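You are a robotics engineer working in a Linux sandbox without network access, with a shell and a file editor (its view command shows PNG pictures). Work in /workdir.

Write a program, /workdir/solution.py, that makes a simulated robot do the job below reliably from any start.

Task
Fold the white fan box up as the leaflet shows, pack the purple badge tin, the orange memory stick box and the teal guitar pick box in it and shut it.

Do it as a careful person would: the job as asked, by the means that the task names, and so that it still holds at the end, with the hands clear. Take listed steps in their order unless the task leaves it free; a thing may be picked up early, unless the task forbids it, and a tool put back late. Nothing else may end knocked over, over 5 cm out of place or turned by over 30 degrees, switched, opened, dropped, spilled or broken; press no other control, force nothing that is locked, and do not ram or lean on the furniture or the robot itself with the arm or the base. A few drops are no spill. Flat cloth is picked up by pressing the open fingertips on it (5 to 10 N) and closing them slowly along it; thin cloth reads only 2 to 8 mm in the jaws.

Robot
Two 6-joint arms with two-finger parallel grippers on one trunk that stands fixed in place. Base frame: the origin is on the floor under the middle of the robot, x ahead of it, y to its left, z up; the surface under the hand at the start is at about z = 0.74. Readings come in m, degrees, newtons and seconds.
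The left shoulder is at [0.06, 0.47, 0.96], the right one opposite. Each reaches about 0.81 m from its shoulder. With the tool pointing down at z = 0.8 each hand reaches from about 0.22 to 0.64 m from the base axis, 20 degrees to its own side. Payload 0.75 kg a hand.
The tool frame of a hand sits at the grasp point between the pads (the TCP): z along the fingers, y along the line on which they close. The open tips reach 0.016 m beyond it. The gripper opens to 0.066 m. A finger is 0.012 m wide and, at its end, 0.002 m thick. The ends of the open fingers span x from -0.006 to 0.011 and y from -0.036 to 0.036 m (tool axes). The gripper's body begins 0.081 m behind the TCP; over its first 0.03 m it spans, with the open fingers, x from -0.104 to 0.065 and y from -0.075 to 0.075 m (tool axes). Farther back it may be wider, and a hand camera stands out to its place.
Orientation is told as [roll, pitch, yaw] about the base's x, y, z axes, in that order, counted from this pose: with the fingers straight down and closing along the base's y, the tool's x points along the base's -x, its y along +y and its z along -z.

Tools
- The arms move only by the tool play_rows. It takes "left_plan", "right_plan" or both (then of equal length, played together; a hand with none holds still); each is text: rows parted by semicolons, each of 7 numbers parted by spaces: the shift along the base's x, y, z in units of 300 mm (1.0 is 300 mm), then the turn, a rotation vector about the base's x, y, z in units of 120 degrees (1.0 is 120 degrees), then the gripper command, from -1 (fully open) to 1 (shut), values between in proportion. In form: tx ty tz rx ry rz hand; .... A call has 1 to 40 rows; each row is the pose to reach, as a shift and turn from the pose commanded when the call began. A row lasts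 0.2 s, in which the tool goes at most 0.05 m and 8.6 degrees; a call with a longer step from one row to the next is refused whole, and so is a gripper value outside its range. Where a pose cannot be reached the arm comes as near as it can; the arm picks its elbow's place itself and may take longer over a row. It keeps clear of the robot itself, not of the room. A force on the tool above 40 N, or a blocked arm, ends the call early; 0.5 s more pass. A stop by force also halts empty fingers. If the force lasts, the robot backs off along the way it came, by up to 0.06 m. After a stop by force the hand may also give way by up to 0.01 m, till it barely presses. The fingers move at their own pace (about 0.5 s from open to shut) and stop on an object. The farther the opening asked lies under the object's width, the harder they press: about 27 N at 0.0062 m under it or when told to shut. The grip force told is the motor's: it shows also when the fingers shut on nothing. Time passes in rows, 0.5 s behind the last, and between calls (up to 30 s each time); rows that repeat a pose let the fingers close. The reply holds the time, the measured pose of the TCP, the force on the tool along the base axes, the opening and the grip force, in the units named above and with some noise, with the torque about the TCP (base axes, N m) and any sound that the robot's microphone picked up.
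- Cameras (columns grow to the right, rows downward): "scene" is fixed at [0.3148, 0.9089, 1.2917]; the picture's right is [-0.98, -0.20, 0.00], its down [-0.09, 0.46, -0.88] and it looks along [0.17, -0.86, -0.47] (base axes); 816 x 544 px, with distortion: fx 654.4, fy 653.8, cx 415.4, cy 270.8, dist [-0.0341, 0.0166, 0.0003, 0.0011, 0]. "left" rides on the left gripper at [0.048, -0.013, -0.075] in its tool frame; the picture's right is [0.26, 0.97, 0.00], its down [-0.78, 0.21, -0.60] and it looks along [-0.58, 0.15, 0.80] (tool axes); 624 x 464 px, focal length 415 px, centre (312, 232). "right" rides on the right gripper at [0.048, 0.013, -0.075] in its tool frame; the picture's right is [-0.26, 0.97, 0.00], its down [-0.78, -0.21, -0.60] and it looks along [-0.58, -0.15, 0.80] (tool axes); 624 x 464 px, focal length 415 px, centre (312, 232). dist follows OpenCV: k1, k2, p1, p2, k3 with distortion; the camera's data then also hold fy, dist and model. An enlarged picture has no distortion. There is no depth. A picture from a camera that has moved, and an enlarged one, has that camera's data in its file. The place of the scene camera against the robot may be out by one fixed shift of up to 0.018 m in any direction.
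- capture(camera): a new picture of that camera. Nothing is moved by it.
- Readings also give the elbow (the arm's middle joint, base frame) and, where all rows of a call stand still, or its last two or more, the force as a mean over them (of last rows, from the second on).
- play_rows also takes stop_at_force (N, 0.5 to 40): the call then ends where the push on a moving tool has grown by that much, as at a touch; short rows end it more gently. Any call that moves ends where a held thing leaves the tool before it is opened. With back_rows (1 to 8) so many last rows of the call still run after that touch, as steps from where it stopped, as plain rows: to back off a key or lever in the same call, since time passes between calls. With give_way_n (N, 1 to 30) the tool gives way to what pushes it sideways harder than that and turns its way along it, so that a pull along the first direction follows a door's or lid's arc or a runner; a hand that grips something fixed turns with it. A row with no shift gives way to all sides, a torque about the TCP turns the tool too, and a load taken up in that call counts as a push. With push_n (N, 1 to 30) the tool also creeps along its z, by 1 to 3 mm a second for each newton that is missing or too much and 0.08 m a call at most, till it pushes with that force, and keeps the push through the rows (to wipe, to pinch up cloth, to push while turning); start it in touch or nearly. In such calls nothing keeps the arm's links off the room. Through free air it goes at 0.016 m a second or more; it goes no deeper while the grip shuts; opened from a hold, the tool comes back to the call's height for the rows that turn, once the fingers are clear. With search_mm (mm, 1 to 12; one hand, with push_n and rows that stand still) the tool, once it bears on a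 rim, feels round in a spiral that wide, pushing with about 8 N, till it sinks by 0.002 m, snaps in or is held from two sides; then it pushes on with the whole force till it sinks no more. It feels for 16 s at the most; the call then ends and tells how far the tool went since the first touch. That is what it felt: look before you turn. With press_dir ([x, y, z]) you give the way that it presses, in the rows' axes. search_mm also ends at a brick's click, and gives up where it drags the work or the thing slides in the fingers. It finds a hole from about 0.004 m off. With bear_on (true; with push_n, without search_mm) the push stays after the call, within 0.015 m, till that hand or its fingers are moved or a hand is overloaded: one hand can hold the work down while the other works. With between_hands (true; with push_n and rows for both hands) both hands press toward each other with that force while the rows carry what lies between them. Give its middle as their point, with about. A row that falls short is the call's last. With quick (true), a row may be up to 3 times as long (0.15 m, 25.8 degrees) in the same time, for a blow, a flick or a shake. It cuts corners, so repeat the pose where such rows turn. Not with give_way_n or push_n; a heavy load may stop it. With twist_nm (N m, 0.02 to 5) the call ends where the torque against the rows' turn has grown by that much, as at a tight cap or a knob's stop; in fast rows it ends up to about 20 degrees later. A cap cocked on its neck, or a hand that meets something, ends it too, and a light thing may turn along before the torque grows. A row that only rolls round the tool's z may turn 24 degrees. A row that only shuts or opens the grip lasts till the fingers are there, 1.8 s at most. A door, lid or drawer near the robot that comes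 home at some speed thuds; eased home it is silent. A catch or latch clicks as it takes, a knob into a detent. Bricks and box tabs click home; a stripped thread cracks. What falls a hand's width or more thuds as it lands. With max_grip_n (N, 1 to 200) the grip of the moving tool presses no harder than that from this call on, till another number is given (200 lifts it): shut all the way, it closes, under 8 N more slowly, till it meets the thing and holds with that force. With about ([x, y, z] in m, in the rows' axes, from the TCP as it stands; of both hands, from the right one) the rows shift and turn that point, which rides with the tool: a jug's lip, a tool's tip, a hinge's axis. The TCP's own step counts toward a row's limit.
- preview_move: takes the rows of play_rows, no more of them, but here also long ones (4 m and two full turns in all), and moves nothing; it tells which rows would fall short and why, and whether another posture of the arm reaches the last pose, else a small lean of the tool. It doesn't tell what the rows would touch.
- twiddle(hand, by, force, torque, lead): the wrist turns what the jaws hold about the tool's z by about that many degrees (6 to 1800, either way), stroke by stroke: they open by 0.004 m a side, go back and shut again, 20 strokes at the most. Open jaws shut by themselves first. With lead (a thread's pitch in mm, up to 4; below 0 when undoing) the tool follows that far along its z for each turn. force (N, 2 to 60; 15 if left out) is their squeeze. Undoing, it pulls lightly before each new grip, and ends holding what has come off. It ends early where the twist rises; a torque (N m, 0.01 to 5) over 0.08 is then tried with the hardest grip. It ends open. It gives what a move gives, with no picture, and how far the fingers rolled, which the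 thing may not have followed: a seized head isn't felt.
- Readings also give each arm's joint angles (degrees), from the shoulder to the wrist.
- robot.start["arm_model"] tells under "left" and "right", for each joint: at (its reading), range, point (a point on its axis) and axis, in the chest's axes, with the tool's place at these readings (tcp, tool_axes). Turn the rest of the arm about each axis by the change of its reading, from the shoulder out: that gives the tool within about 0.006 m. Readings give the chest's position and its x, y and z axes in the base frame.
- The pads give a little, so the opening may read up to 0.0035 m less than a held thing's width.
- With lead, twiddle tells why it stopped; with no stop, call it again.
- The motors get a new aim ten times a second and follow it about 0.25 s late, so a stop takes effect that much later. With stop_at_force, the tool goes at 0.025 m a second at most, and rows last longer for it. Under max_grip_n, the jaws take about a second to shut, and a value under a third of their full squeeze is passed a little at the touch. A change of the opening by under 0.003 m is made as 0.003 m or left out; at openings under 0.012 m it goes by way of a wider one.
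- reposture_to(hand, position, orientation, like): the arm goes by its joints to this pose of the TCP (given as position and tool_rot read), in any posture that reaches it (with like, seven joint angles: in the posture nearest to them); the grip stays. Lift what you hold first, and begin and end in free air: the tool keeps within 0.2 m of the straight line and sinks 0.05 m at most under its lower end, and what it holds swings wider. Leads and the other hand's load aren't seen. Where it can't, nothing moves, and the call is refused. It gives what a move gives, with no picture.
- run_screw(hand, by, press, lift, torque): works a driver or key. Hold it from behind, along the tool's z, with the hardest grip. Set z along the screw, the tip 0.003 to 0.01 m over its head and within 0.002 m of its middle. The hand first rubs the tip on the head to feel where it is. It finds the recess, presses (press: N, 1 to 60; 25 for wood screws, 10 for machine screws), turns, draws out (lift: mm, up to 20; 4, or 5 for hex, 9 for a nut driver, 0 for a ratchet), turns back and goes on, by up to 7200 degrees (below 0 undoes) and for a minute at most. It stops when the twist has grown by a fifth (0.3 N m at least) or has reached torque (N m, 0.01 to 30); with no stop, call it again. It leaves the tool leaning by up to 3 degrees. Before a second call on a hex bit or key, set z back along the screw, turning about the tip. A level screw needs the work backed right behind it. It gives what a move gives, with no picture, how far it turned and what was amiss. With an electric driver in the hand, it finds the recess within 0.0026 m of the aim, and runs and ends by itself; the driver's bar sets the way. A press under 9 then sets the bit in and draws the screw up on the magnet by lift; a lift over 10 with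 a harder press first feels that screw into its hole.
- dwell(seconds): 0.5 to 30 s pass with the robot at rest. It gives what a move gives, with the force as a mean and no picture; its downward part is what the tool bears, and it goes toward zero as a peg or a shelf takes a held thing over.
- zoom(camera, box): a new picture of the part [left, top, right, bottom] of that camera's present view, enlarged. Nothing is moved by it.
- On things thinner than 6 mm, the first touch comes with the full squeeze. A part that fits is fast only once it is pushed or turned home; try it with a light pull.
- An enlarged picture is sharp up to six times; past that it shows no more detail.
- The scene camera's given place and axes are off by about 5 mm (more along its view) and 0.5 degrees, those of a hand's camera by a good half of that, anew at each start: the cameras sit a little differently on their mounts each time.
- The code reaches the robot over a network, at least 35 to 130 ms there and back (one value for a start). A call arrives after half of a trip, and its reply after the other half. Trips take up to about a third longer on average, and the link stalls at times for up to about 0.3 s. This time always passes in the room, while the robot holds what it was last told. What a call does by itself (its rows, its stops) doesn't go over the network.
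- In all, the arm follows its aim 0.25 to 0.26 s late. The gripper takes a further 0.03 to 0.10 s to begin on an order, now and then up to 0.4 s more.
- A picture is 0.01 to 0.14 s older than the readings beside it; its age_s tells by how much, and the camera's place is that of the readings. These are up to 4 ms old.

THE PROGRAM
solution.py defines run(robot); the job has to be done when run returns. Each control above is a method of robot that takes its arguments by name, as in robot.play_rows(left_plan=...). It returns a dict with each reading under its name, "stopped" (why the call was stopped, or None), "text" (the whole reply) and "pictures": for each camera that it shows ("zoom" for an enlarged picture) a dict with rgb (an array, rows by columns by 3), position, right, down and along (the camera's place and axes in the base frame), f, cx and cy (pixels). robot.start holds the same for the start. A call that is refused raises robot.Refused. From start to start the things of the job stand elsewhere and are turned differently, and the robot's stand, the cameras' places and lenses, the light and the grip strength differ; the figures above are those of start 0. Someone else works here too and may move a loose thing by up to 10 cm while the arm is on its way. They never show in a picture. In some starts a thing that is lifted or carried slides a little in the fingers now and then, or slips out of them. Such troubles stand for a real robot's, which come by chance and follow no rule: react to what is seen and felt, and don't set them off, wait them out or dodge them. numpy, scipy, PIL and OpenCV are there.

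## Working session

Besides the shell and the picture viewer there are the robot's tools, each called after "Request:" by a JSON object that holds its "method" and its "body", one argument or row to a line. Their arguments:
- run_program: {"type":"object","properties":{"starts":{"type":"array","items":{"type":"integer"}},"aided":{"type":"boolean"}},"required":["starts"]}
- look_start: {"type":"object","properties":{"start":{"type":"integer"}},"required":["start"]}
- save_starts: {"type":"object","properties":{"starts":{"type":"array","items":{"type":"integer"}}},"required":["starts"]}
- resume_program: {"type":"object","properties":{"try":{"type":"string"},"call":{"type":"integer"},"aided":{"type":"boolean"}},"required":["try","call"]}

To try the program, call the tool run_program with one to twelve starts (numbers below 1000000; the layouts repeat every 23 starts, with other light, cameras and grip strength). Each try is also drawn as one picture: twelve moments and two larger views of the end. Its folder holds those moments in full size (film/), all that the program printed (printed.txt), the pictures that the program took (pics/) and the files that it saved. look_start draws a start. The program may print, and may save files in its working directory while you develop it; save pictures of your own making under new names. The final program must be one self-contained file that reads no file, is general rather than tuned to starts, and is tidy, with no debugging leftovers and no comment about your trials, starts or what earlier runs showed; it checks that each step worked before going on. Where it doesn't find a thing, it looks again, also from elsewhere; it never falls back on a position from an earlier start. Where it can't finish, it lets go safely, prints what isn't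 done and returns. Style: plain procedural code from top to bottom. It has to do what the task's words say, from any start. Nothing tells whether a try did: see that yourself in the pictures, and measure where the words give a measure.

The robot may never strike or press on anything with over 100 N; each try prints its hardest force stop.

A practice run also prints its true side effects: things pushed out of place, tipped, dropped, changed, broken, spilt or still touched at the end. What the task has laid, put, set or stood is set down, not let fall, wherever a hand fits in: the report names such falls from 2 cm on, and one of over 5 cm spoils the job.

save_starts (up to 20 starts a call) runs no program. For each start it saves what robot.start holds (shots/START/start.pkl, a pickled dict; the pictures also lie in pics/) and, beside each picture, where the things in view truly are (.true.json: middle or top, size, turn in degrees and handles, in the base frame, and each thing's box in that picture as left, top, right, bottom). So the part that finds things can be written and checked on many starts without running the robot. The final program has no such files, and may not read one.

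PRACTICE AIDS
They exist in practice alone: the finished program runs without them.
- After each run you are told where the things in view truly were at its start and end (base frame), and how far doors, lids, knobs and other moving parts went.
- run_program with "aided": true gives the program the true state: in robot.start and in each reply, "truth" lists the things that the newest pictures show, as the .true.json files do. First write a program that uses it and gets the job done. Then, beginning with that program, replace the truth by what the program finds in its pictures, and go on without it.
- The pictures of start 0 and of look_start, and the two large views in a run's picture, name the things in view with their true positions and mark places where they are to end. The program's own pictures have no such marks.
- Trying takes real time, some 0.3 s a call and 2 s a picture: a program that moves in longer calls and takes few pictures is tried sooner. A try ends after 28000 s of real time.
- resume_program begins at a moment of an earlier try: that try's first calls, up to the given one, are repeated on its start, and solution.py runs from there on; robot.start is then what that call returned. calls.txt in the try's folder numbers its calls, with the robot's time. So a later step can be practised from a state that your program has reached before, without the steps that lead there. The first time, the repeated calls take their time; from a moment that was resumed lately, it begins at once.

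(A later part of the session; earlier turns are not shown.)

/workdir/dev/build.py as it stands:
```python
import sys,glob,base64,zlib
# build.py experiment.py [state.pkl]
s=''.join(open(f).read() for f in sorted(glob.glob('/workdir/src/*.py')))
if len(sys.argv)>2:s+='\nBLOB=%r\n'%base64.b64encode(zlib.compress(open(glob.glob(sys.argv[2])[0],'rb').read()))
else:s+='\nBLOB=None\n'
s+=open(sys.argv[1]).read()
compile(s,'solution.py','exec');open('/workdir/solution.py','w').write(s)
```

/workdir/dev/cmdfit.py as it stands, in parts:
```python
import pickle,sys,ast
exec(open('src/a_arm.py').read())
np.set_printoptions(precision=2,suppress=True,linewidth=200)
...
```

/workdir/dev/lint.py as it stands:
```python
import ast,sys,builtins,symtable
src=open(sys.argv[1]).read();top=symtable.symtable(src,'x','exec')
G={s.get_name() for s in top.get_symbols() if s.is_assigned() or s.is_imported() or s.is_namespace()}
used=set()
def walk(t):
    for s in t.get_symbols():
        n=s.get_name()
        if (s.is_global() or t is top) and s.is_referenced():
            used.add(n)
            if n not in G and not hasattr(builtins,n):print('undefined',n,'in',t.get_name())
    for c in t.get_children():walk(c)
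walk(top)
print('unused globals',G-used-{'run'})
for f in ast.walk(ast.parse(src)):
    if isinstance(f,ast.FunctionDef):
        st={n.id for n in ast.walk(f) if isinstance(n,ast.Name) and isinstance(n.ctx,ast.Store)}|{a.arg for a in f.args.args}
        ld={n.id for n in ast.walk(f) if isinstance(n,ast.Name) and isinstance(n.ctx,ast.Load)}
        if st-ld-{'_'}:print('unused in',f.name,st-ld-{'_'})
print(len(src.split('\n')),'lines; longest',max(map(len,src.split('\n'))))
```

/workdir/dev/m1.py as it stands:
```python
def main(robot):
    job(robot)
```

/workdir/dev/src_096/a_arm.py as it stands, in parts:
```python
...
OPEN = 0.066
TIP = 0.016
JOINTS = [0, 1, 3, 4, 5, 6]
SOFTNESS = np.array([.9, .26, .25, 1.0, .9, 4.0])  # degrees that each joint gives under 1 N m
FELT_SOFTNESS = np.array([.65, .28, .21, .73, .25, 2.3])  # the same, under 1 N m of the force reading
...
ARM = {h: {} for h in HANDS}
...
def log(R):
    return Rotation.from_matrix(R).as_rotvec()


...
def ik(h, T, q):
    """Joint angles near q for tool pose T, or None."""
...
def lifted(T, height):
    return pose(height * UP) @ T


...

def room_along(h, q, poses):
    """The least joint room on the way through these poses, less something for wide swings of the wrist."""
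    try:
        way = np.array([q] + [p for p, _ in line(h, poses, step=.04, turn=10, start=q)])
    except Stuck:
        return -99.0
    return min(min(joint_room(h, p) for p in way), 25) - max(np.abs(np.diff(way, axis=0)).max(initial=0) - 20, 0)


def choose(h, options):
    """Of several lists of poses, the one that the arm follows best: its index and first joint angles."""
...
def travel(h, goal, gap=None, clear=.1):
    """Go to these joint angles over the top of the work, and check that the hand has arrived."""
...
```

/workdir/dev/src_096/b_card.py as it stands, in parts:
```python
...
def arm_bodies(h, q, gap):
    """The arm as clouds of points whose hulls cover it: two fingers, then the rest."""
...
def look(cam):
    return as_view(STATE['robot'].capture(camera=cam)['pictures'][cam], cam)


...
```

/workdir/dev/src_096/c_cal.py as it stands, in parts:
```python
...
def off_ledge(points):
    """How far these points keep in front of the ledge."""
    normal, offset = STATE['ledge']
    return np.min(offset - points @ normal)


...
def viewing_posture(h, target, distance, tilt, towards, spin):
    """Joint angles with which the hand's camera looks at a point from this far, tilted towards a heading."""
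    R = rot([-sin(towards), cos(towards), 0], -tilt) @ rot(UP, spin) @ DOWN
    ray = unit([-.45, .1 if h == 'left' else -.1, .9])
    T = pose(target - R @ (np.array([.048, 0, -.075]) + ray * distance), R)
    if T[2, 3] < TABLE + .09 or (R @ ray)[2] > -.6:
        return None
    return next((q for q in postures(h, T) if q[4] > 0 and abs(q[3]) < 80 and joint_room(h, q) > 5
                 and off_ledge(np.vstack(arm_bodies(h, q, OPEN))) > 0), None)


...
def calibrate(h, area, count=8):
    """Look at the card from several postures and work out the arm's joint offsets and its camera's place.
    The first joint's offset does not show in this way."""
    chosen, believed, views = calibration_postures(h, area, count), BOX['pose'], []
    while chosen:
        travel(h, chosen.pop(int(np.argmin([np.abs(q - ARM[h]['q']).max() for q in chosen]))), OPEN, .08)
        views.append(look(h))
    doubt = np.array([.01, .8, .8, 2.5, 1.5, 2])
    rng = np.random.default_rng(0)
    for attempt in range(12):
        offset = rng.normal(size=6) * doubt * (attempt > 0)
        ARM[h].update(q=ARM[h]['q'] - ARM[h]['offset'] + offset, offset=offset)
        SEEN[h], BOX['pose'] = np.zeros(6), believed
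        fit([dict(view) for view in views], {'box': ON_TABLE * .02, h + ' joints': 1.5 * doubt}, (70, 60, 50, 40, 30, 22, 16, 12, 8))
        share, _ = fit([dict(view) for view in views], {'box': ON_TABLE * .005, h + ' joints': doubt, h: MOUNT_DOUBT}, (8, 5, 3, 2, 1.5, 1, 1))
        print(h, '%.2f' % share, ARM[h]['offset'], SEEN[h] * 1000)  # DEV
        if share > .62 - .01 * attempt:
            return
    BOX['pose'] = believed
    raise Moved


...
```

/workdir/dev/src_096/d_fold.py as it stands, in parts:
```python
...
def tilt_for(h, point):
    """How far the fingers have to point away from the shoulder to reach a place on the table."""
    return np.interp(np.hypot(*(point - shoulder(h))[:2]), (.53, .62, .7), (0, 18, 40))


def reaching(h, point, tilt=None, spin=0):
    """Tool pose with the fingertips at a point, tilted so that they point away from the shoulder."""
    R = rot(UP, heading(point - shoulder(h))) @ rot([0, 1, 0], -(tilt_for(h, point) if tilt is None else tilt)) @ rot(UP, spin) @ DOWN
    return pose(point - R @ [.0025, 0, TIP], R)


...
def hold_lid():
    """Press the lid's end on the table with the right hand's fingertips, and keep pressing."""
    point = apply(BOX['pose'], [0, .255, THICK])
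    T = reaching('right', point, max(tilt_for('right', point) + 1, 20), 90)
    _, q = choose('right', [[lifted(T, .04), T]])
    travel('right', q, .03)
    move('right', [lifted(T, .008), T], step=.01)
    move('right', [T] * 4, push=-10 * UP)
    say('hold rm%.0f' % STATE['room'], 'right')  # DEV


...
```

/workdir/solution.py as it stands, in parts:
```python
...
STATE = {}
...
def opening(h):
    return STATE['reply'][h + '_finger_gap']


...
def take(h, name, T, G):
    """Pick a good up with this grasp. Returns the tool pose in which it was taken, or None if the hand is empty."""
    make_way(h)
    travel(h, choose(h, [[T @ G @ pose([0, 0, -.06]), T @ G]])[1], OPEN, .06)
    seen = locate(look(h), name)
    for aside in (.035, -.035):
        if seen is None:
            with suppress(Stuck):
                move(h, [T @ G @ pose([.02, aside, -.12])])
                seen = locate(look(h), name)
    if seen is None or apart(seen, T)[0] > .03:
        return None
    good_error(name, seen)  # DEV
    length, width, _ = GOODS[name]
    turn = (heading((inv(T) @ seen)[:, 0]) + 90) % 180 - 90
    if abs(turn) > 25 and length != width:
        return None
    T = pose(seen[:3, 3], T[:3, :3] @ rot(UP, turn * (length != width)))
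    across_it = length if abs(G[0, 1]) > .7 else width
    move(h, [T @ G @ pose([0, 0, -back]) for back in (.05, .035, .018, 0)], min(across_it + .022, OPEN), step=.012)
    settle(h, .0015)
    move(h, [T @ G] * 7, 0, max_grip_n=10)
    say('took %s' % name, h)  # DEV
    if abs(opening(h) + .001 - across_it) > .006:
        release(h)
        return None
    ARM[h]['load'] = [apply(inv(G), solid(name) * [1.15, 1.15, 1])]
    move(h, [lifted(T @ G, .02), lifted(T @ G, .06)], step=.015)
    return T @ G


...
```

```bash
cd /workdir; python3 - <<'E'
p='src/a_arm.py';s=open(p).read()
s=s.replace('''TIP = 0.016
''','''TIP = 0.016
BAR = (.175, .834)  # front and top of the robot's bar that carries the shoulders
''')
s=s.replace('''def room_along(''','''def off_bar(h, q):
    """How far the hand keeps from the robot's bar."""
    return np.linalg.norm(np.maximum(np.vstack(arm_bodies(h, q, OPEN)[:6])[:, ::2] - BAR, 0), axis=1).min()


def room_along(''')
open(p,'w').write(s)
p='src/c_cal.py';s=open(p).read()
s=s.replace('''                 and off_ledge(np.vstack(arm_bodies(h, q, OPEN))) > 0), None)''','''                 and off_bar(h, q) > .03 and off_ledge(np.vstack(arm_bodies(h, q, OPEN))) > 0), None)''')
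s=s.replace('''        travel(h, chosen.pop(int(np.argmin([np.abs(q - ARM[h]['q']).max() for q in chosen]))), OPEN, .08)
        views.append(look(h))''','''        with suppress(Stuck):
            travel(h, chosen.pop(int(np.argmin([np.abs(q - ARM[h]['q']).max() for q in chosen]))), OPEN, .08)
            views.append(look(h))''')
open(p,'w').write(s)
p='src/d_fold.py';s=open(p).read()
s=s.replace('''    T = reaching('right', point, max(tilt_for('right', point) + 1, 20), 90)
    _, q = choose('right', [[lifted(T, .04), T]])
''','''    for spin in (90, -90):
        T = reaching('right', point, max(tilt_for('right', point) + 1, 20), spin)
        _, q = choose('right', [[lifted(T, .04), T]])
        if off_bar('right', ik('right', T, q)) > .05:
            break
''')
open(p,'w').write(s)
E
for r in runs/09[0-7]_*; do echo "== $r $(grep -c MOVED $r/log.txt) $(grep -c LOST $r/log.txt) $(grep -c 'held thing' $r/log.txt) $(grep -c thud $r/log.txt) $(grep -c 'took' $r/log.txt) $(grep -c 'NOT THERE' $r/log.txt) $(grep -c SILENT $r/log.txt)"; done; sed -n '/== fold_front/,/== pack_goods/p' runs/097_start20/log.txt | cut -c1-150
```

```text
== runs/090_start10 0 4 0 0 0 0 0
== runs/090_start2 2 5 0 0 0 0 4
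== runs/090_start3 1 4 0 0 0 0 0
== runs/090_start5 1 7 1 0 0 0 3
== runs/090_start6 1 1 0 0 0 0 4
== runs/090_start7 0 1 2 0 6 0 3
== runs/090_start8 0 3 1 0 6 0 0
== runs/090_start9 1 3 1 0 6 0 3
== runs/091_start10 1 0 2 0 5 0 1
== runs/091_start11 0 0 0 0 0 0 0
== runs/091_start12 1 1 1 0 5 2 0
== runs/091_start13 0 0 0 0 2 0 0
== runs/091_start2 1 0 2 0 6 0 0
== runs/091_start3 1 0 0 0 6 0 0
== runs/091_start5 0 0 0 0 6 0 0
== runs/091_start6 0 0 1 0 6 0 0
== runs/092_start11 0 0 0 0 6 0 0
== runs/092_start12 1 0 0 0 5 0 0
== runs/092_start13 0 0 1 0 5 0 0
== runs/092_start14 0 0 0 0 0 4 0
== runs/092_start15 0 7 3 0 7 0 0
== runs/092_start16 0 0 3 0 5 0 0
== runs/092_start17 0 0 1 0 6 0 0
== runs/092_start18 0 6 2 0 6 0 0
== runs/093_start18 0 0 4 0 0 0 0
== runs/094_start18 0 0 0 0 0 0 0
== runs/095_start14 2 1 0 1 0 1 0
== runs/095_start15 0 0 2 0 6 0 0
== runs/095_start18 0 0 0 0 7 0 1
== runs/096_start14 2 0 0 0 6 0 0
== runs/097_start19 0 0 4 0 6 0 1
== runs/097_start20 2 0 1 0 6 0 1
== runs/097_start21 0 0 1 0 0 3 0
== runs/097_start22 2 0 1 0 7 1 0
== fold_front t800
SAVED t5 call 455
minf m0.1 badge [ 345. -322.  749.]
m0.2 badge [ 345. -323.  749.]
took badge tin t834 | tip [647 235 14] err [1 -1 -1] F [-4 3 -2] gap 49/9N
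set t844 | tip [328 90 3] err [1 -0 -3] F [7 -2 5] gap 49/8N
m0.2 badge [319.  30. 740.]
m0.5 badge [321.  27. 740.]
took badge tin t865 | tip [325 90 6] err [-1 -1 -0] F [-0 -0 2] gap 49/9N
r0.97/1 set t874 | tip [-26 -8 9] err [1 2 0] F [1 -1 10] gap 49/9N
m0.3 badge [350. 397. 743.]
m0.3 memor [ 359. -244.  749.]
m0.8 memor [ 361. -244.  749.]
took memory stick box t903 | tip [569 225 14] err [1 -0 -1] F [-4 3 -2] gap 31/9N
set t913 | tip [329 91 3] err [1 0 -3] F [4 -1 6] gap 31/9N
m1.4 memor [320.  28. 740.]
m1.3 memor [322.  27. 740.]
took memory stick box t934 | tip [330 93 5] err [-1 -1 -1] F [2 3 -2] gap 31/10N
r0.00/0 set t945 | tip [-2 37 8] err [0 -2 -0] F [-1 -9 13] gap 31/8N
m15.6 minf m0.9 memor [385. 357. 743.]
m1.1 pick  [ 341. -166.  749.]
m0.7 pick  [ 343. -167.  749.]
took pick box t994 | tip [502 181 15] err [-0 -0 0] F [1 -0 -2] gap 37/8N
set t1004 | tip [329 91 4] err [0 0 -2] F [-4 0 11] gap 37/8N
m0.4 pick  [318.  30. 740.]
m0.7 pick  [320.  29. 740.]
took pick box t1024 | tip [330 93 7] err [1 2 1] F [-2 -3 1] gap 37/9N
r0.94/1 set t1034 | tip [33 -9 9] err [1 1 1] F [1 -2 13] gap 37/8N
m1.0 pick  [328. 342. 743.]
== pack_goods t1040
```

```bash
cd /workdir; python3 dev/build.py dev/m1.py; python3 dev/lint.py solution.py | grep undefined; for r in runs/09[1267]_*; do grep -B2 -A2 MOVED $r/log.txt | cut -c1-170 | sed "s|^|${r:5} |"; done; for r in runs/09[0-7]_*; do [ $(grep -c took $r/log.txt) = 7 ] && { echo $r;  sed -n '/== fold_front/,/== pack_goods/p' $r/log.txt | cut -c1-130; } ; done | head -120
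```

```text
091_start10   mt 0.86/4  mt 0.86/1 sv 0.79 [23.] F=25 |pe 9 3 0.2 TRUE I=41(70)
091_start10 hold rm3 t622 I=41 @[-11 -9] | tip [0 250 13] err [-2 -4 10] F [-0 1 24] gap 28/0N
091_start10 r0.35/4 MOVED
091_start10   mt 0.84/4 sv 0.76 [17.] F=45 |pe 9 5 0.3 TRUE I=41(69) T=30(37) F=48(45)
091_start10 r0.54/2 roll rm25 t636 feL=94 feR=95 F=91 T=48 I=52 @[-9 -6] | tip [-37 -55 50] err [0 3 1] F [-5 -4 2] gap 23/2N
091_start12   mt 0.79/5 sv 0.67 [20.] F=43 |pe -5 13 -1.2 TRUE I=45(68) T=26(36) F=49(43)
091_start12 hold rm3 t641 F=49 T=26 I=45 @[5 -18] | tip [1 251 10] err [-1 -3 7] F [-3 -9 19] gap 27/0N
091_start12 r0.44/3 MOVED
091_start12   mt 0.83/3 sv 0.69 [32.] F=48 |pe -5 14 -1.5 TRUE I=45(69) T=26(36)
091_start12 r0.59/3 roll rm21 t655 feL=100 feR=96 F=91 T=42 I=58 @[8 -14] | tip [-37 -58 53] err [1 -0 3] F [-5 -6 4] gap 23/2N
091_start2 r0.98/1 r0.98/0 I 0>52 rm25 an11 (54/8) t538 T=23 I=24 @[-2 -3] | tip [-2 -109 4] err [1 1 1] F [12 -2 34] gap 50/9N
091_start2   mt 0.84/2 sv 0.80 [53.] I=33 |pe 4 4 -0.1 TRUE T=6(0) I=7(33)
091_start2 r0.58/2 r0.42/3 MOVED
091_start2   mt 0.82/3 sv 0.80 [71.] I=12 |pe 4 4 -0.2 TRUE I=7(12)
091_start2 r0.67/1 r0.64/0 I 20>80 rm25 an21 (60/8) t562 T=15 I=54 @[-3 -4] | tip [-2 -102 5] err [1 -3 3] F [9 -6 30] gap 51/8N
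091_start3   mt 0.84/3  mt 0.84/0 sv 0.75 [14.] F=24 |pe 3 8 -0.6 TRUE I=51(70) T=20(37)
091_start3 hold rm1 t614 T=20 I=51 @[-4 -16] | tip [2 252 10] err [-1 -3 7] F [1 4 21] gap 26/0N
091_start3 r0.22/3 MOVED
091_start3   mt 0.84/6 sv 0.78 [18.] F=45 |pe 2 9 -0.5 TRUE I=51(70) T=20(37) F=48(45)
091_start3 r0.57/3 roll rm23 t628 sL=86 feL=101 feR=94 F=91 @[-2 -12] | tip [-38 -57 52] err [-0 1 3] F [-7 -6 2] gap 23/1N
092_start12   mt 0.76/4 sv 0.80 [90.] I=11 |pe -1 2 1.1 TRUE T=4(0) I=7(11)
092_start12 hold rm-1 t512 @[-0 -8] | tip [2 250 12] err [-1 -4 9] F [1 1 24] gap 28/0N
092_start12 r0.25/5 MOVED
092_start12   mt 0.69/4 0.78/8 0.78/8 sv 0.79 [90.] I=9 |pe -4 2 0.3
092_start12 r0.98/2 r0.96/1 I 12>69 rm25 an20 (61/8) t529 T=14 I=52 @[7 -0] | tip [-0 -103 5] err [2 -2 2] F [11 -5 32] gap 52/7N
096_start14 ENDED None
096_start14 hold rm8 t603 @[1 -6] | tip [1 252 10] err [0 0 0] F [-1 -2 17] gap 30/0N
096_start14 r0.16/4 MOVED
096_start14   mt 0.82/5 sv 0.86 [82.] T=24 |pe -2 1 -0.2
096_start14 r0.95/2 r0.84/1 F 3>49 rm25 an4 (54/7) t618 F=39 T=45 I=56 @[4 1] | tip [-1 -68 4] err [2 -2 0] F [8 -4 30] gap 49/9N
096_start14 --
096_start14 ENDED None
096_start14 hold rm8 t637 @[3 -5] | tip [0 251 10] err [0 0 0] F [-0 -3 17] gap 30/0N
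096_start14 r0.23/1 MOVED
096_start14   mt 0.86/5 sv 0.83 [108.] F=11 |pe -2 0 -0.4
096_start14 r0.94/2 r1.00/1 F 15>65 rm24 an12 (60/8) t652 F=57 T=32 @[4 2] | tip [0 -59 4] err [3 -1 1] F [10 -2 32] gap 52/9N
097_start20   mt 0.83/3 sv 0.78 [51.] I=35
097_start20 hold rm4 t600 | tip [1 250 11] err [-1 -5 8] F [-2 -5 22] gap 28/0N
097_start20 r0.11/6 MOVED
097_start20   mt 0.68/4 0.81/8 0.81/8 sv 0.78 [57.] I=14
097_start20 r0.69/0 r0.50/1 I 23>88 rm25 an25 (63/9) t617 | tip [-1 -101 5] err [2 -7 5] F [13 -5 34] gap 53/9N
097_start20 --
097_start20   mt 0.88/1 sv 0.78 [62.] F=16
097_start20 hold rm3 t692 | tip [2 250 12] err [-0 -4 9] F [-2 -9 24] gap 28/0N
097_start20 r0.28/4 MOVED
097_start20   mt 0.86/7 0.86/8 0.86/8 sv 0.80 [69.] F=15
097_start20 r0.92/3 r0.88/1 F 19>68 rm25 an14 (60/8) t709 | tip [0 -56 5] err [3 -0 2] F [12 -3 31] gap 51/8N
097_start22 r0.98/3 r0.98/1 I 0>57 rm25 an17 (52/8) t445 | tip [-2 -111 5] err [1 -5 0] F [7 -5 29] gap 48/8N
097_start22   mt 0.86/6 sv 0.78 [50.] I=36
097_start22 r0.42/2 MOVED
097_start22   mt 0.81/1 sv 0.78 [62.] I=15
097_start22 r0.68/1 r0.49/1 ENDED stopped in row 10 (left hand): the force on the tool passed its limit 
097_start22 --
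097_start22   mt 0.82/1 sv 0.79 [60.] F=16
097_start22 hold rm1 t554 | tip [0 249 13] err [-2 -6 10] F [-2 -10 18] gap 27/0N
097_start22 r0.28/4 MOVED
097_start22   mt 0.84/8 0.85/8 0.83/9 sv 0.79 [64.] F=17
097_start22 r0.84/1 r0.86/2 F 20>72 rm25 an14 (60/8) t569 | tip [0 -59 5] err [3 -4 2] F [13 -6 31] gap 52/8N
runs/092_start15
== fold_front t701 box 356 368 -111 sL=89 sR=89 feL=90 feR=90 F=89 T=82 I=96
SAVED t5 call 389
m0.9 badge [413. -66. 749.] [-9. -2.] -54
m0.7 badge [414. -65. 749.] [-8. -1.] -8
took badge tin t725 T=82 @[-3 3] | tip [378 219 15] err [-2 1 0] F [4 -1 1] gap 49/8N
set t734 T=82 @[-3 3] | tip [325 96 5] err [-0 1 -1] F [5 -0 9] gap 49/8N
m0.5 badge [319.  31. 740.] [-9. -0.] -61
m0.1 badge [318.  30. 740.] [-10.  -1.] 42
took badge tin t754 T=82 @[-3 3] | tip [323 91 5] err [-0 -1 -1] F [-1 -1 2] gap 49/8N
r0.98/2 set t765 T=82 @[-3 4] | tip [-27 -11 6] err [0 -2 -2] F [1 -2 4] gap 49/8N
m0.4 badge [347. 399. 743.] [-5. -1.] 46
m0.5 memor [ 395. -144.  749.] [-10.  -2.] 1
m0.8 memor [ 396. -144.  749.] [-9. -2.] -1
took memory stick box t791 T=82 @[-3 4] | tip [458 233 14] err [1 -1 -1] F [-5 2 -2] gap 31/7N
set t802 T=82 @[-3 4] | tip [324 98 4] err [-1 -0 -2] F [8 0 7] gap 31/8N
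m1.2 memor [321.  30. 740.] [-8. -1.] 1
m0.5 memor [320.  29. 740.] [-9. -2.] 0
took memory stick box t822 T=82 @[-3 4] | tip [324 96 3] err [-1 -2 -3] F [3 4 -3] gap 31/8N
ENDED stopped in row 5 (left hand): the held thing left the tool; the comman
r0.00/0 minf m0.6 memor [320.  32. 740.] [-9. -2.] -3
m0.3 memor [320.  32. 740.] [-9. -2.] -0
took memory stick box t857 T=82 @[-3 4] | tip [322 96 5] err [-1 -1 -1] F [4 5 -3] gap 31/8N
r0.86/1 set t867 T=82 @[-4 4] | tip [-1 36 6] err [1 -3 -3] F [1 2 6] gap 31/8N
m2.0 memor [384. 353. 743.] [-6. -3.] 0
m1.1 pick  [ 414. -221.  749.] [-9. -1.] -2
m1.1 pick  [ 415. -222.  749.] [-8. -2.] -0
took pick box t895 T=82 @[-4 4] | tip [519 280 15] err [-1 -1 -0] F [-4 2 -3] gap 37/7N
set t904 T=82 @[-4 4] | tip [325 99 5] err [0 0 -1] F [6 -0 8] gap 37/8N
m0.4 pick  [319.  30. 740.] [-9. -1.] 3
m0.2 pick  [319.  29. 740.] [-9. -2.] -0
took pick box t925 T=82 @[-4 4] | tip [325 98 5] err [-0 -1 -1] F [4 5 -3] gap 37/7N
r0.95/1 set t935 T=82 @[-3 3] | tip [32 -10 6] err [0 -1 -2] F [-1 1 6] gap 37/9N
m0.8 pick  [329. 342. 743.] [-5. -1.] -0
== pack_goods t939 box 356 368 -111 
runs/095_start18
== fold_front t591 box 343 368 -111 sL=89 sR=89 feL=90 feR=90 F=89 T=82 I=97
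SAVED t5 call 347
m0.5 badge [ 446. -181.  749.] [-2. -6.] 52
m0.5 badge [ 447. -182.  749.] [-1. -7.] -12
took badge tin t614 T=82 @[-3 -7] | tip [470 297 12] err [2 -1 -3] F [5 -4 2] gap 49/8N
set t624 T=82 @[-3 -7] | tip [314 76 2] err [1 -0 -4] F [-8 0 7] gap 49/8N
m0.3 badge [300.  44. 740.] [ 2. -4.] 8
m0.4 badge [326.  46. 740.] [15. -4.] -23
took badge tin t644 T=82 @[-3 -7] | tip [299 99 6] err [-1 0 -0] F [-0 0 -1] gap 39/0N
m0.4 badge [356.  58. 740.] [ 0. -5.] 70
m0.6 badge [356.  58. 740.] [ 0. -5.] -36
took badge tin t668 T=82 @[-3 -7] | tip [278 124 3] err [0 1 -3] F [-2 -3 2] gap 49/8N
r0.99/0 set t676 T=82 @[-3 -7] | tip [-27 -10 7] err [0 -1 -2] F [0 1 9] gap 49/8N
m0.5 badge [346. 393. 743.] [ 4. -4.] -61
m1.3 memor [ 432. -102.  749.] [-1. -6.] -0
m1.1 memor [ 431. -103.  749.] [-2. -7.] -2
took memory stick box t703 T=82 @[-3 -7] | tip [399 252 14] err [-0 -1 -1] F [-7 3 -2] gap 31/8N
set t713 T=82 @[-3 -7] | tip [313 76 5] err [-1 -0 -1] F [10 -0 7] gap 31/8N
m1.6 memor [303.  44. 740.] [ 3. -5.] 0
m0.9 memor [299.  44. 740.] [-1. -5.] 0
took memory stick box t732 T=82 @[-3 -7] | tip [313 75 4] err [-2 -1 -2] F [3 3 -2] gap 31/8N
r0.58/0 set t741 T=82 @[-2 -7] | tip [-3 38 8] err [-1 -1 -1] F [0 -0 10] gap 31/8N
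m3.2 memor [384. 350. 743.] [ 3. -5.] -0
m0.2 pick  [384. -38. 749.] [-1. -6.] -1
m0.8 pick  [386. -39. 749.] [ 1. -7.] -0
took pick box t770 T=82 @[-2 -7] | tip [362 188 9] err [2 -1 -6] F [-1 1 3] gap 51/9N
set t779 T=82 @[-2 -7] | tip [322 102 0] err [2 -1 -6] F [-6 1 5] gap 51/10N
m0.4 pick  [317.  29. 740.] [ 1. -4.] 1
m0.9 pick  [316.  29. 740.] [-0. -4.] 0
took pick box t798 T=82 @[-2 -7] | tip [320 98 8] err [1 1 2] F [2 3 -2] gap 37/10N
r0.90/1 set t808 T=82 @[-3 -6] | tip [31 -8 10] err [-1 1 1] F [-0 1 12] gap 37/9N
m1.1 pick  [327. 337. 743.] [ 5. -5.] -0
== pack_goods t813 box 343 368 -111 
runs/097_start22
== fold_front t691
SAVED t5 call 432
m0.9 badge [ 354. -124.  749.]
m0.7 badge [ 354. -123.  749.]
took badge tin t715 | tip [454 182 14] err [0 -0 -1] F [-0 0 -2] gap 49/8N
set t723 | tip [317 71 4] err [0 -0 -2] F [0 -1 8] gap 49/8N
m0.4 badge [299.  46. 740.]
m0.5 badge [300.  45. 740.]
took badge tin t740 | tip [314 71 4] err [-1 1 -2] F [5 6 -2] gap 49/9N
r0.93/1 set t749 | tip [-27 -12 7] err [0 -2 -1] F [-1 1 6] gap 49/9N
m0.4 badge [345. 398. 743.]
m0.4 memor [ 321. -198.  749.]
m0.4 memor [ 321. -198.  749.]
took memory stick box t774 | tip [536 180 15] err [0 1 0] F [3 -2 -0] gap 31/9N
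set t783 | tip [318 72 5] err [0 0 -1] F [2 1 9] gap 31/9N
m1.0 memor [300.  44. 740.]
m0.8 memor [300.  43. 740.]
took memory stick box t799 | tip [319 74 6] err [-0 1 0] F [1 1 -3] gap 28/0N
r0.00/0 minf m0.5 memor [245.  15. 740.]
m0.8 memor [245.  12. 740.]
took memory stick box t827 | tip [368 31 4] err [-0 -2 -2] F [-4 -4 2] gap 31/8N
r0.75/1 set t837 | tip [-3 38 8] err [-0 -1 -1] F [-0 -2 11] gap 31/8N
m7.0 minf m0.7 memor [384. 355. 743.]
m0.3 pick  [ 324. -277.  749.]
m1.0 pick  [ 325. -277.  749.]
took pick box t882 | tip [610 211 14] err [2 -1 -1] F [-4 2 -3] gap 37/8N
set t891 | tip [324 96 5] err [-1 -0 -1] F [14 -1 7] gap 37/8N
m0.4 pick  [320.  31. 740.]
m0.7 pick  [321.  30. 740.]
took pick box t909 | tip [325 98 7] err [-0 1 1] F [1 2 -2] gap 37/8N
r0.97/2 set t918 | tip [32 -8 9] err [-0 1 1] F [1 2 11] gap 37/8N
m1.3 pick  [329. 340. 743.]
== pack_goods t922
```

```bash
cd /workdir; python3 - <<'E'
import glob,re
for f in sorted(glob.glob('runs/09[1-7]*/log.txt')):
    L=open(f).read().split('\n');seen=False
    for i,l in enumerate(L):
        m=re.findall(r'(\d\.\d\d)/(\d+)',l[l.find('mt'):]) if ' mt ' in l else []
        if m:
            best=max(m,key=lambda x:float(x[0]))
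            if int(best[1])>22 and float(best[0])>.5 and not L[i+1].startswith('brought '):print(f[5:16],i,L[i-1][:110],'\n      ',l[:110])
E
```

```text
091_start10 25 sL 70>165 rm25 an42 (50/0) t195 sL=140 feL=-8 beL=-8 @[13 13] | tip [-49 5 6] err [-4 2 1] F [-5 -2 19] gap 10 
         mt 0.80/19 0.90/25 0.90/24 sv 0.84 [81.] sL=79 |pe 4 -7 -0.2
095_start14 125 roll rm22 t757 feL=89 feR=89 F=87 T=27 I=44 @[-3 3] | tip [-42 -72 48] err [0 0 0] F [5 -1 0] gap 23/0N 
         mt 0.33/7 0.83/39 0.83/39  mt 0.83/0 sv 0.70 [23.] F=33 |pe -3 -1 -0.9 TRUE I=44(68) T=27(35)
```

```bash
cd /workdir; ls dev | head -50; ls runs | head -5; ls runs/001*/pics | head -20
```

```text
all0.png
b_card_083.py
ba.py
ba2.py
base.py
bs.py
build.py
card.py
cmdfit.py
dry.py
e1.py
e10.py
e11.py
e12.py
e13.py
e14.py
e15.py
e16.py
e17.py
e18.py
e19.py
e2.py
e20.py
e21.py
e3.py
e4.py
e5.py
e6.py
e7.py
e8.py
e9.py
final.py
fits.pkl
fr.py
fr2.py
leaf.png
ledge.py
lib.py
lint.py
m1.py
m2.py
m3.py
m4.py
mont.py
o.txt
old_fold.py
old_fold2.py
ov.py
rect.png
rect.py
002_start0
003_start2
004_start0
005_start13
006_start19ls: cannot access 'runs/001*/pics': No such file or directory
```

View /workdir/dev/leaf.png

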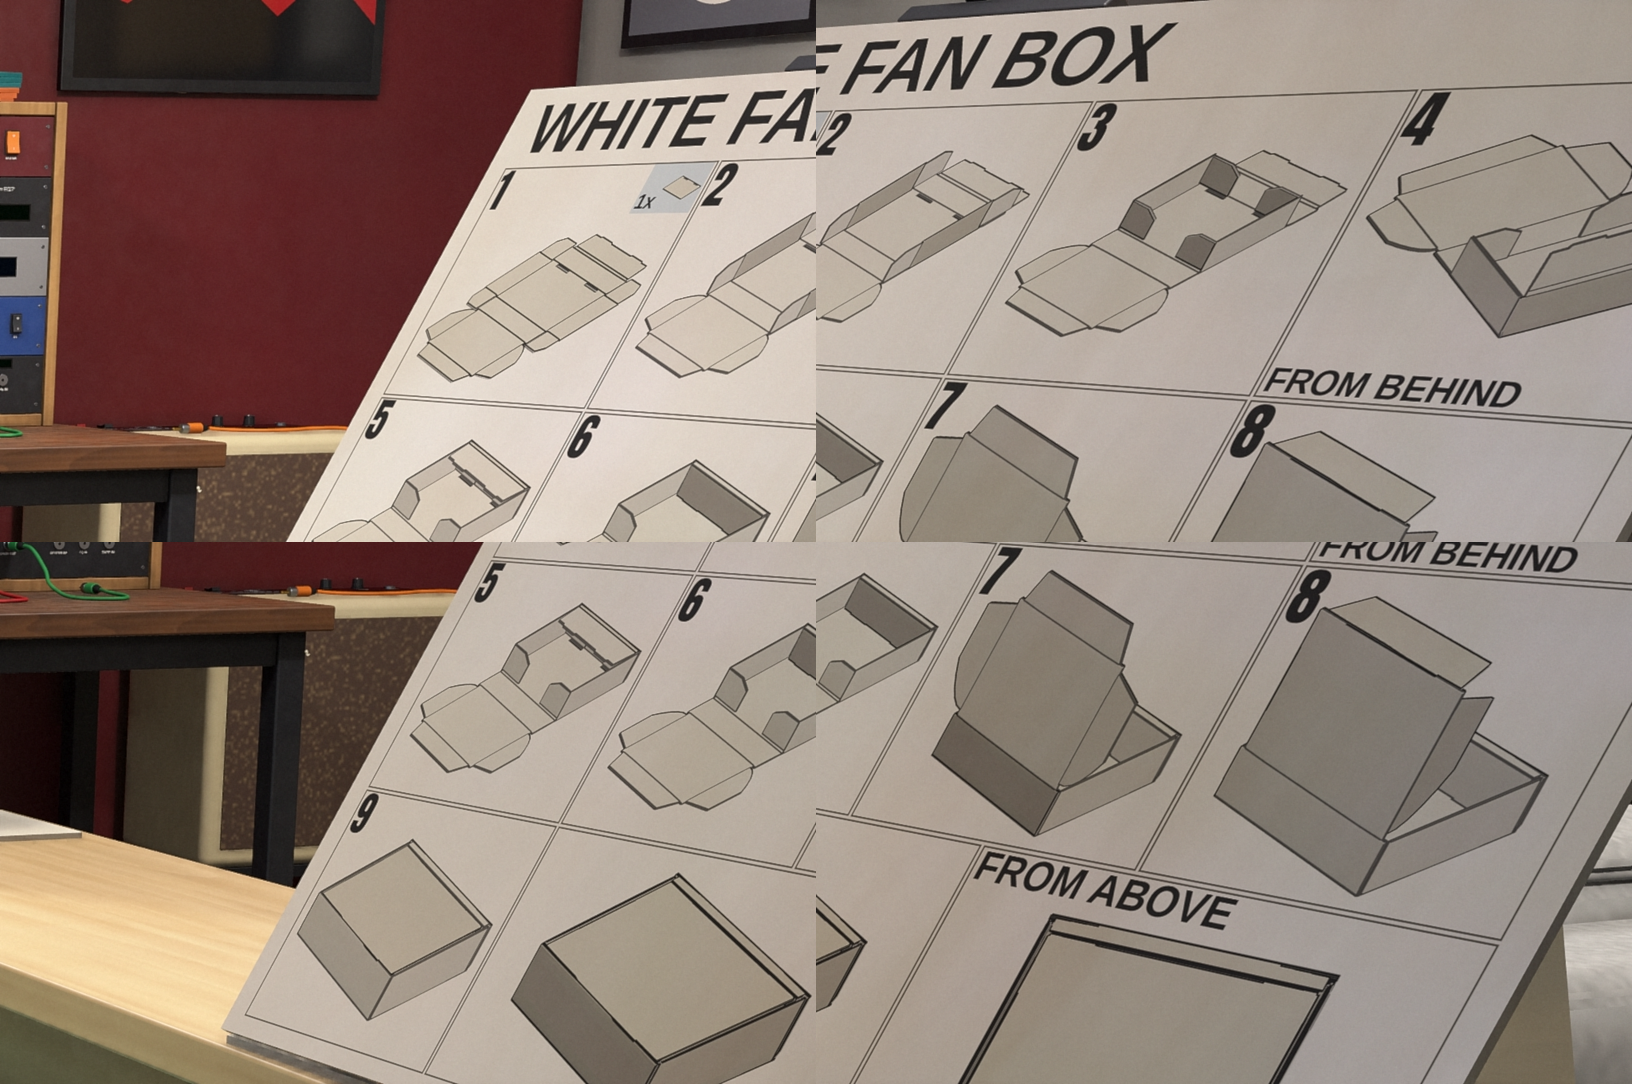

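```bash
cd /workdir; python3 - <<'E'
p='src/e_goods.py';s=open(p).read()
s=s.replace('''    if abs(opening(h) + .001 - across_it) > .006:''','''    if abs(opening(h) + .001 - across_it) > .006 or STATE['reply'][h + '_grip_force'] < 3:''')
open(p,'w').write(s)
E
grep -h took runs/09[0-7]*/log.txt | grep -o '[0-9]*N$' | sort | uniq -c
cat > dev/sum.py <<'E'
import glob,re,sys
for f in sorted(sum([glob.glob('/workdir/runs/%s*/log.txt'%a) for a in sys.argv[1:]],[])):
    t=open(f).read();c=lambda p:len(re.findall(p,t))
    ends=re.findall(r'== (\w+) t(\d+)',t)
    print(f.split('/')[-2],'OK ' if 'The box is folded' in t else 'BAD','mv%d lost%d nt%d stop%d reach%d thud%d'%(c('MOVED'),c('LOST'),c('NOT THERE'),c('passed its limit'),c('ENDED None'),c('thud')),
      '| nudge%d s%d,%d I%d F%d w%d,%d tk%d'%(c('nudge t'),c(r'sL \d+>'),c(r'sR \d+>'),c(r'I \d+>'),c(r'F \d+>'),c(r'wL \d+>'),c(r'wR \d+>'),c(r'tk \d+>')),
      '| roll%d seat%d/%d took%d steady%d lift%d lid%d'%(c(r'roll rm'),c('seated True'),c('seated '),c('took '),c('steady rm'),c('lifted rm'),c('lid rm')),'| t',ends[-1][1] if ends else '')
E
python3 dev/sum.py 095 096 097; python3 dev/build.py dev/m1.py; python3 dev/lint.py solution.py | grep undefined
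```

```text
      2 0N
      9 10N
      2 11N
      1 6N
      9 7N
     72 8N
     37 9N
095_start14 BAD mv2 lost1 nt1 stop7 reach31 thud1 | nudge1 s5,5 I3 F3 w0,0 tk0 | roll12 seat0/0 took0 steady0 lift0 lid0 | t 676
095_start15 OK  mv0 lost0 nt0 stop1 reach0 thud0 | nudge3 s5,5 I3 F3 w3,3 tk3 | roll6 seat1/1 took6 steady1 lift1 lid1 | t 1227
095_start18 OK  mv0 lost0 nt0 stop1 reach0 thud0 | nudge1 s5,4 I3 F2 w3,3 tk3 | roll6 seat1/1 took7 steady1 lift1 lid1 | t 1071
096_start14 OK  mv2 lost0 nt0 stop5 reach12 thud0 | nudge0 s0,0 I3 F3 w3,3 tk3 | roll3 seat1/1 took6 steady1 lift1 lid1 | t 1279
097_start19 OK  mv0 lost0 nt0 stop2 reach0 thud0 | nudge1 s4,5 I3 F3 w3,3 tk3 | roll3 seat1/1 took6 steady3 lift1 lid1 | t 1173
097_start20 OK  mv2 lost0 nt0 stop6 reach0 thud0 | nudge6 s5,4 I3 F3 w3,2 tk2 | roll3 seat1/1 took6 steady1 lift1 lid1 | t 1330
097_start21 BAD mv0 lost0 nt3 stop1 reach3 thud0 | nudge3 s3,5 I0 F0 w0,0 tk0 | roll0 seat0/0 took0 steady0 lift0 lid0 | t 330
097_start22 OK  mv2 lost0 nt1 stop4 reach1 thud0 | nudge1 s5,4 I3 F3 w2,3 tk3 | roll3 seat1/1 took7 steady1 lift1 lid1 | t 1192
```

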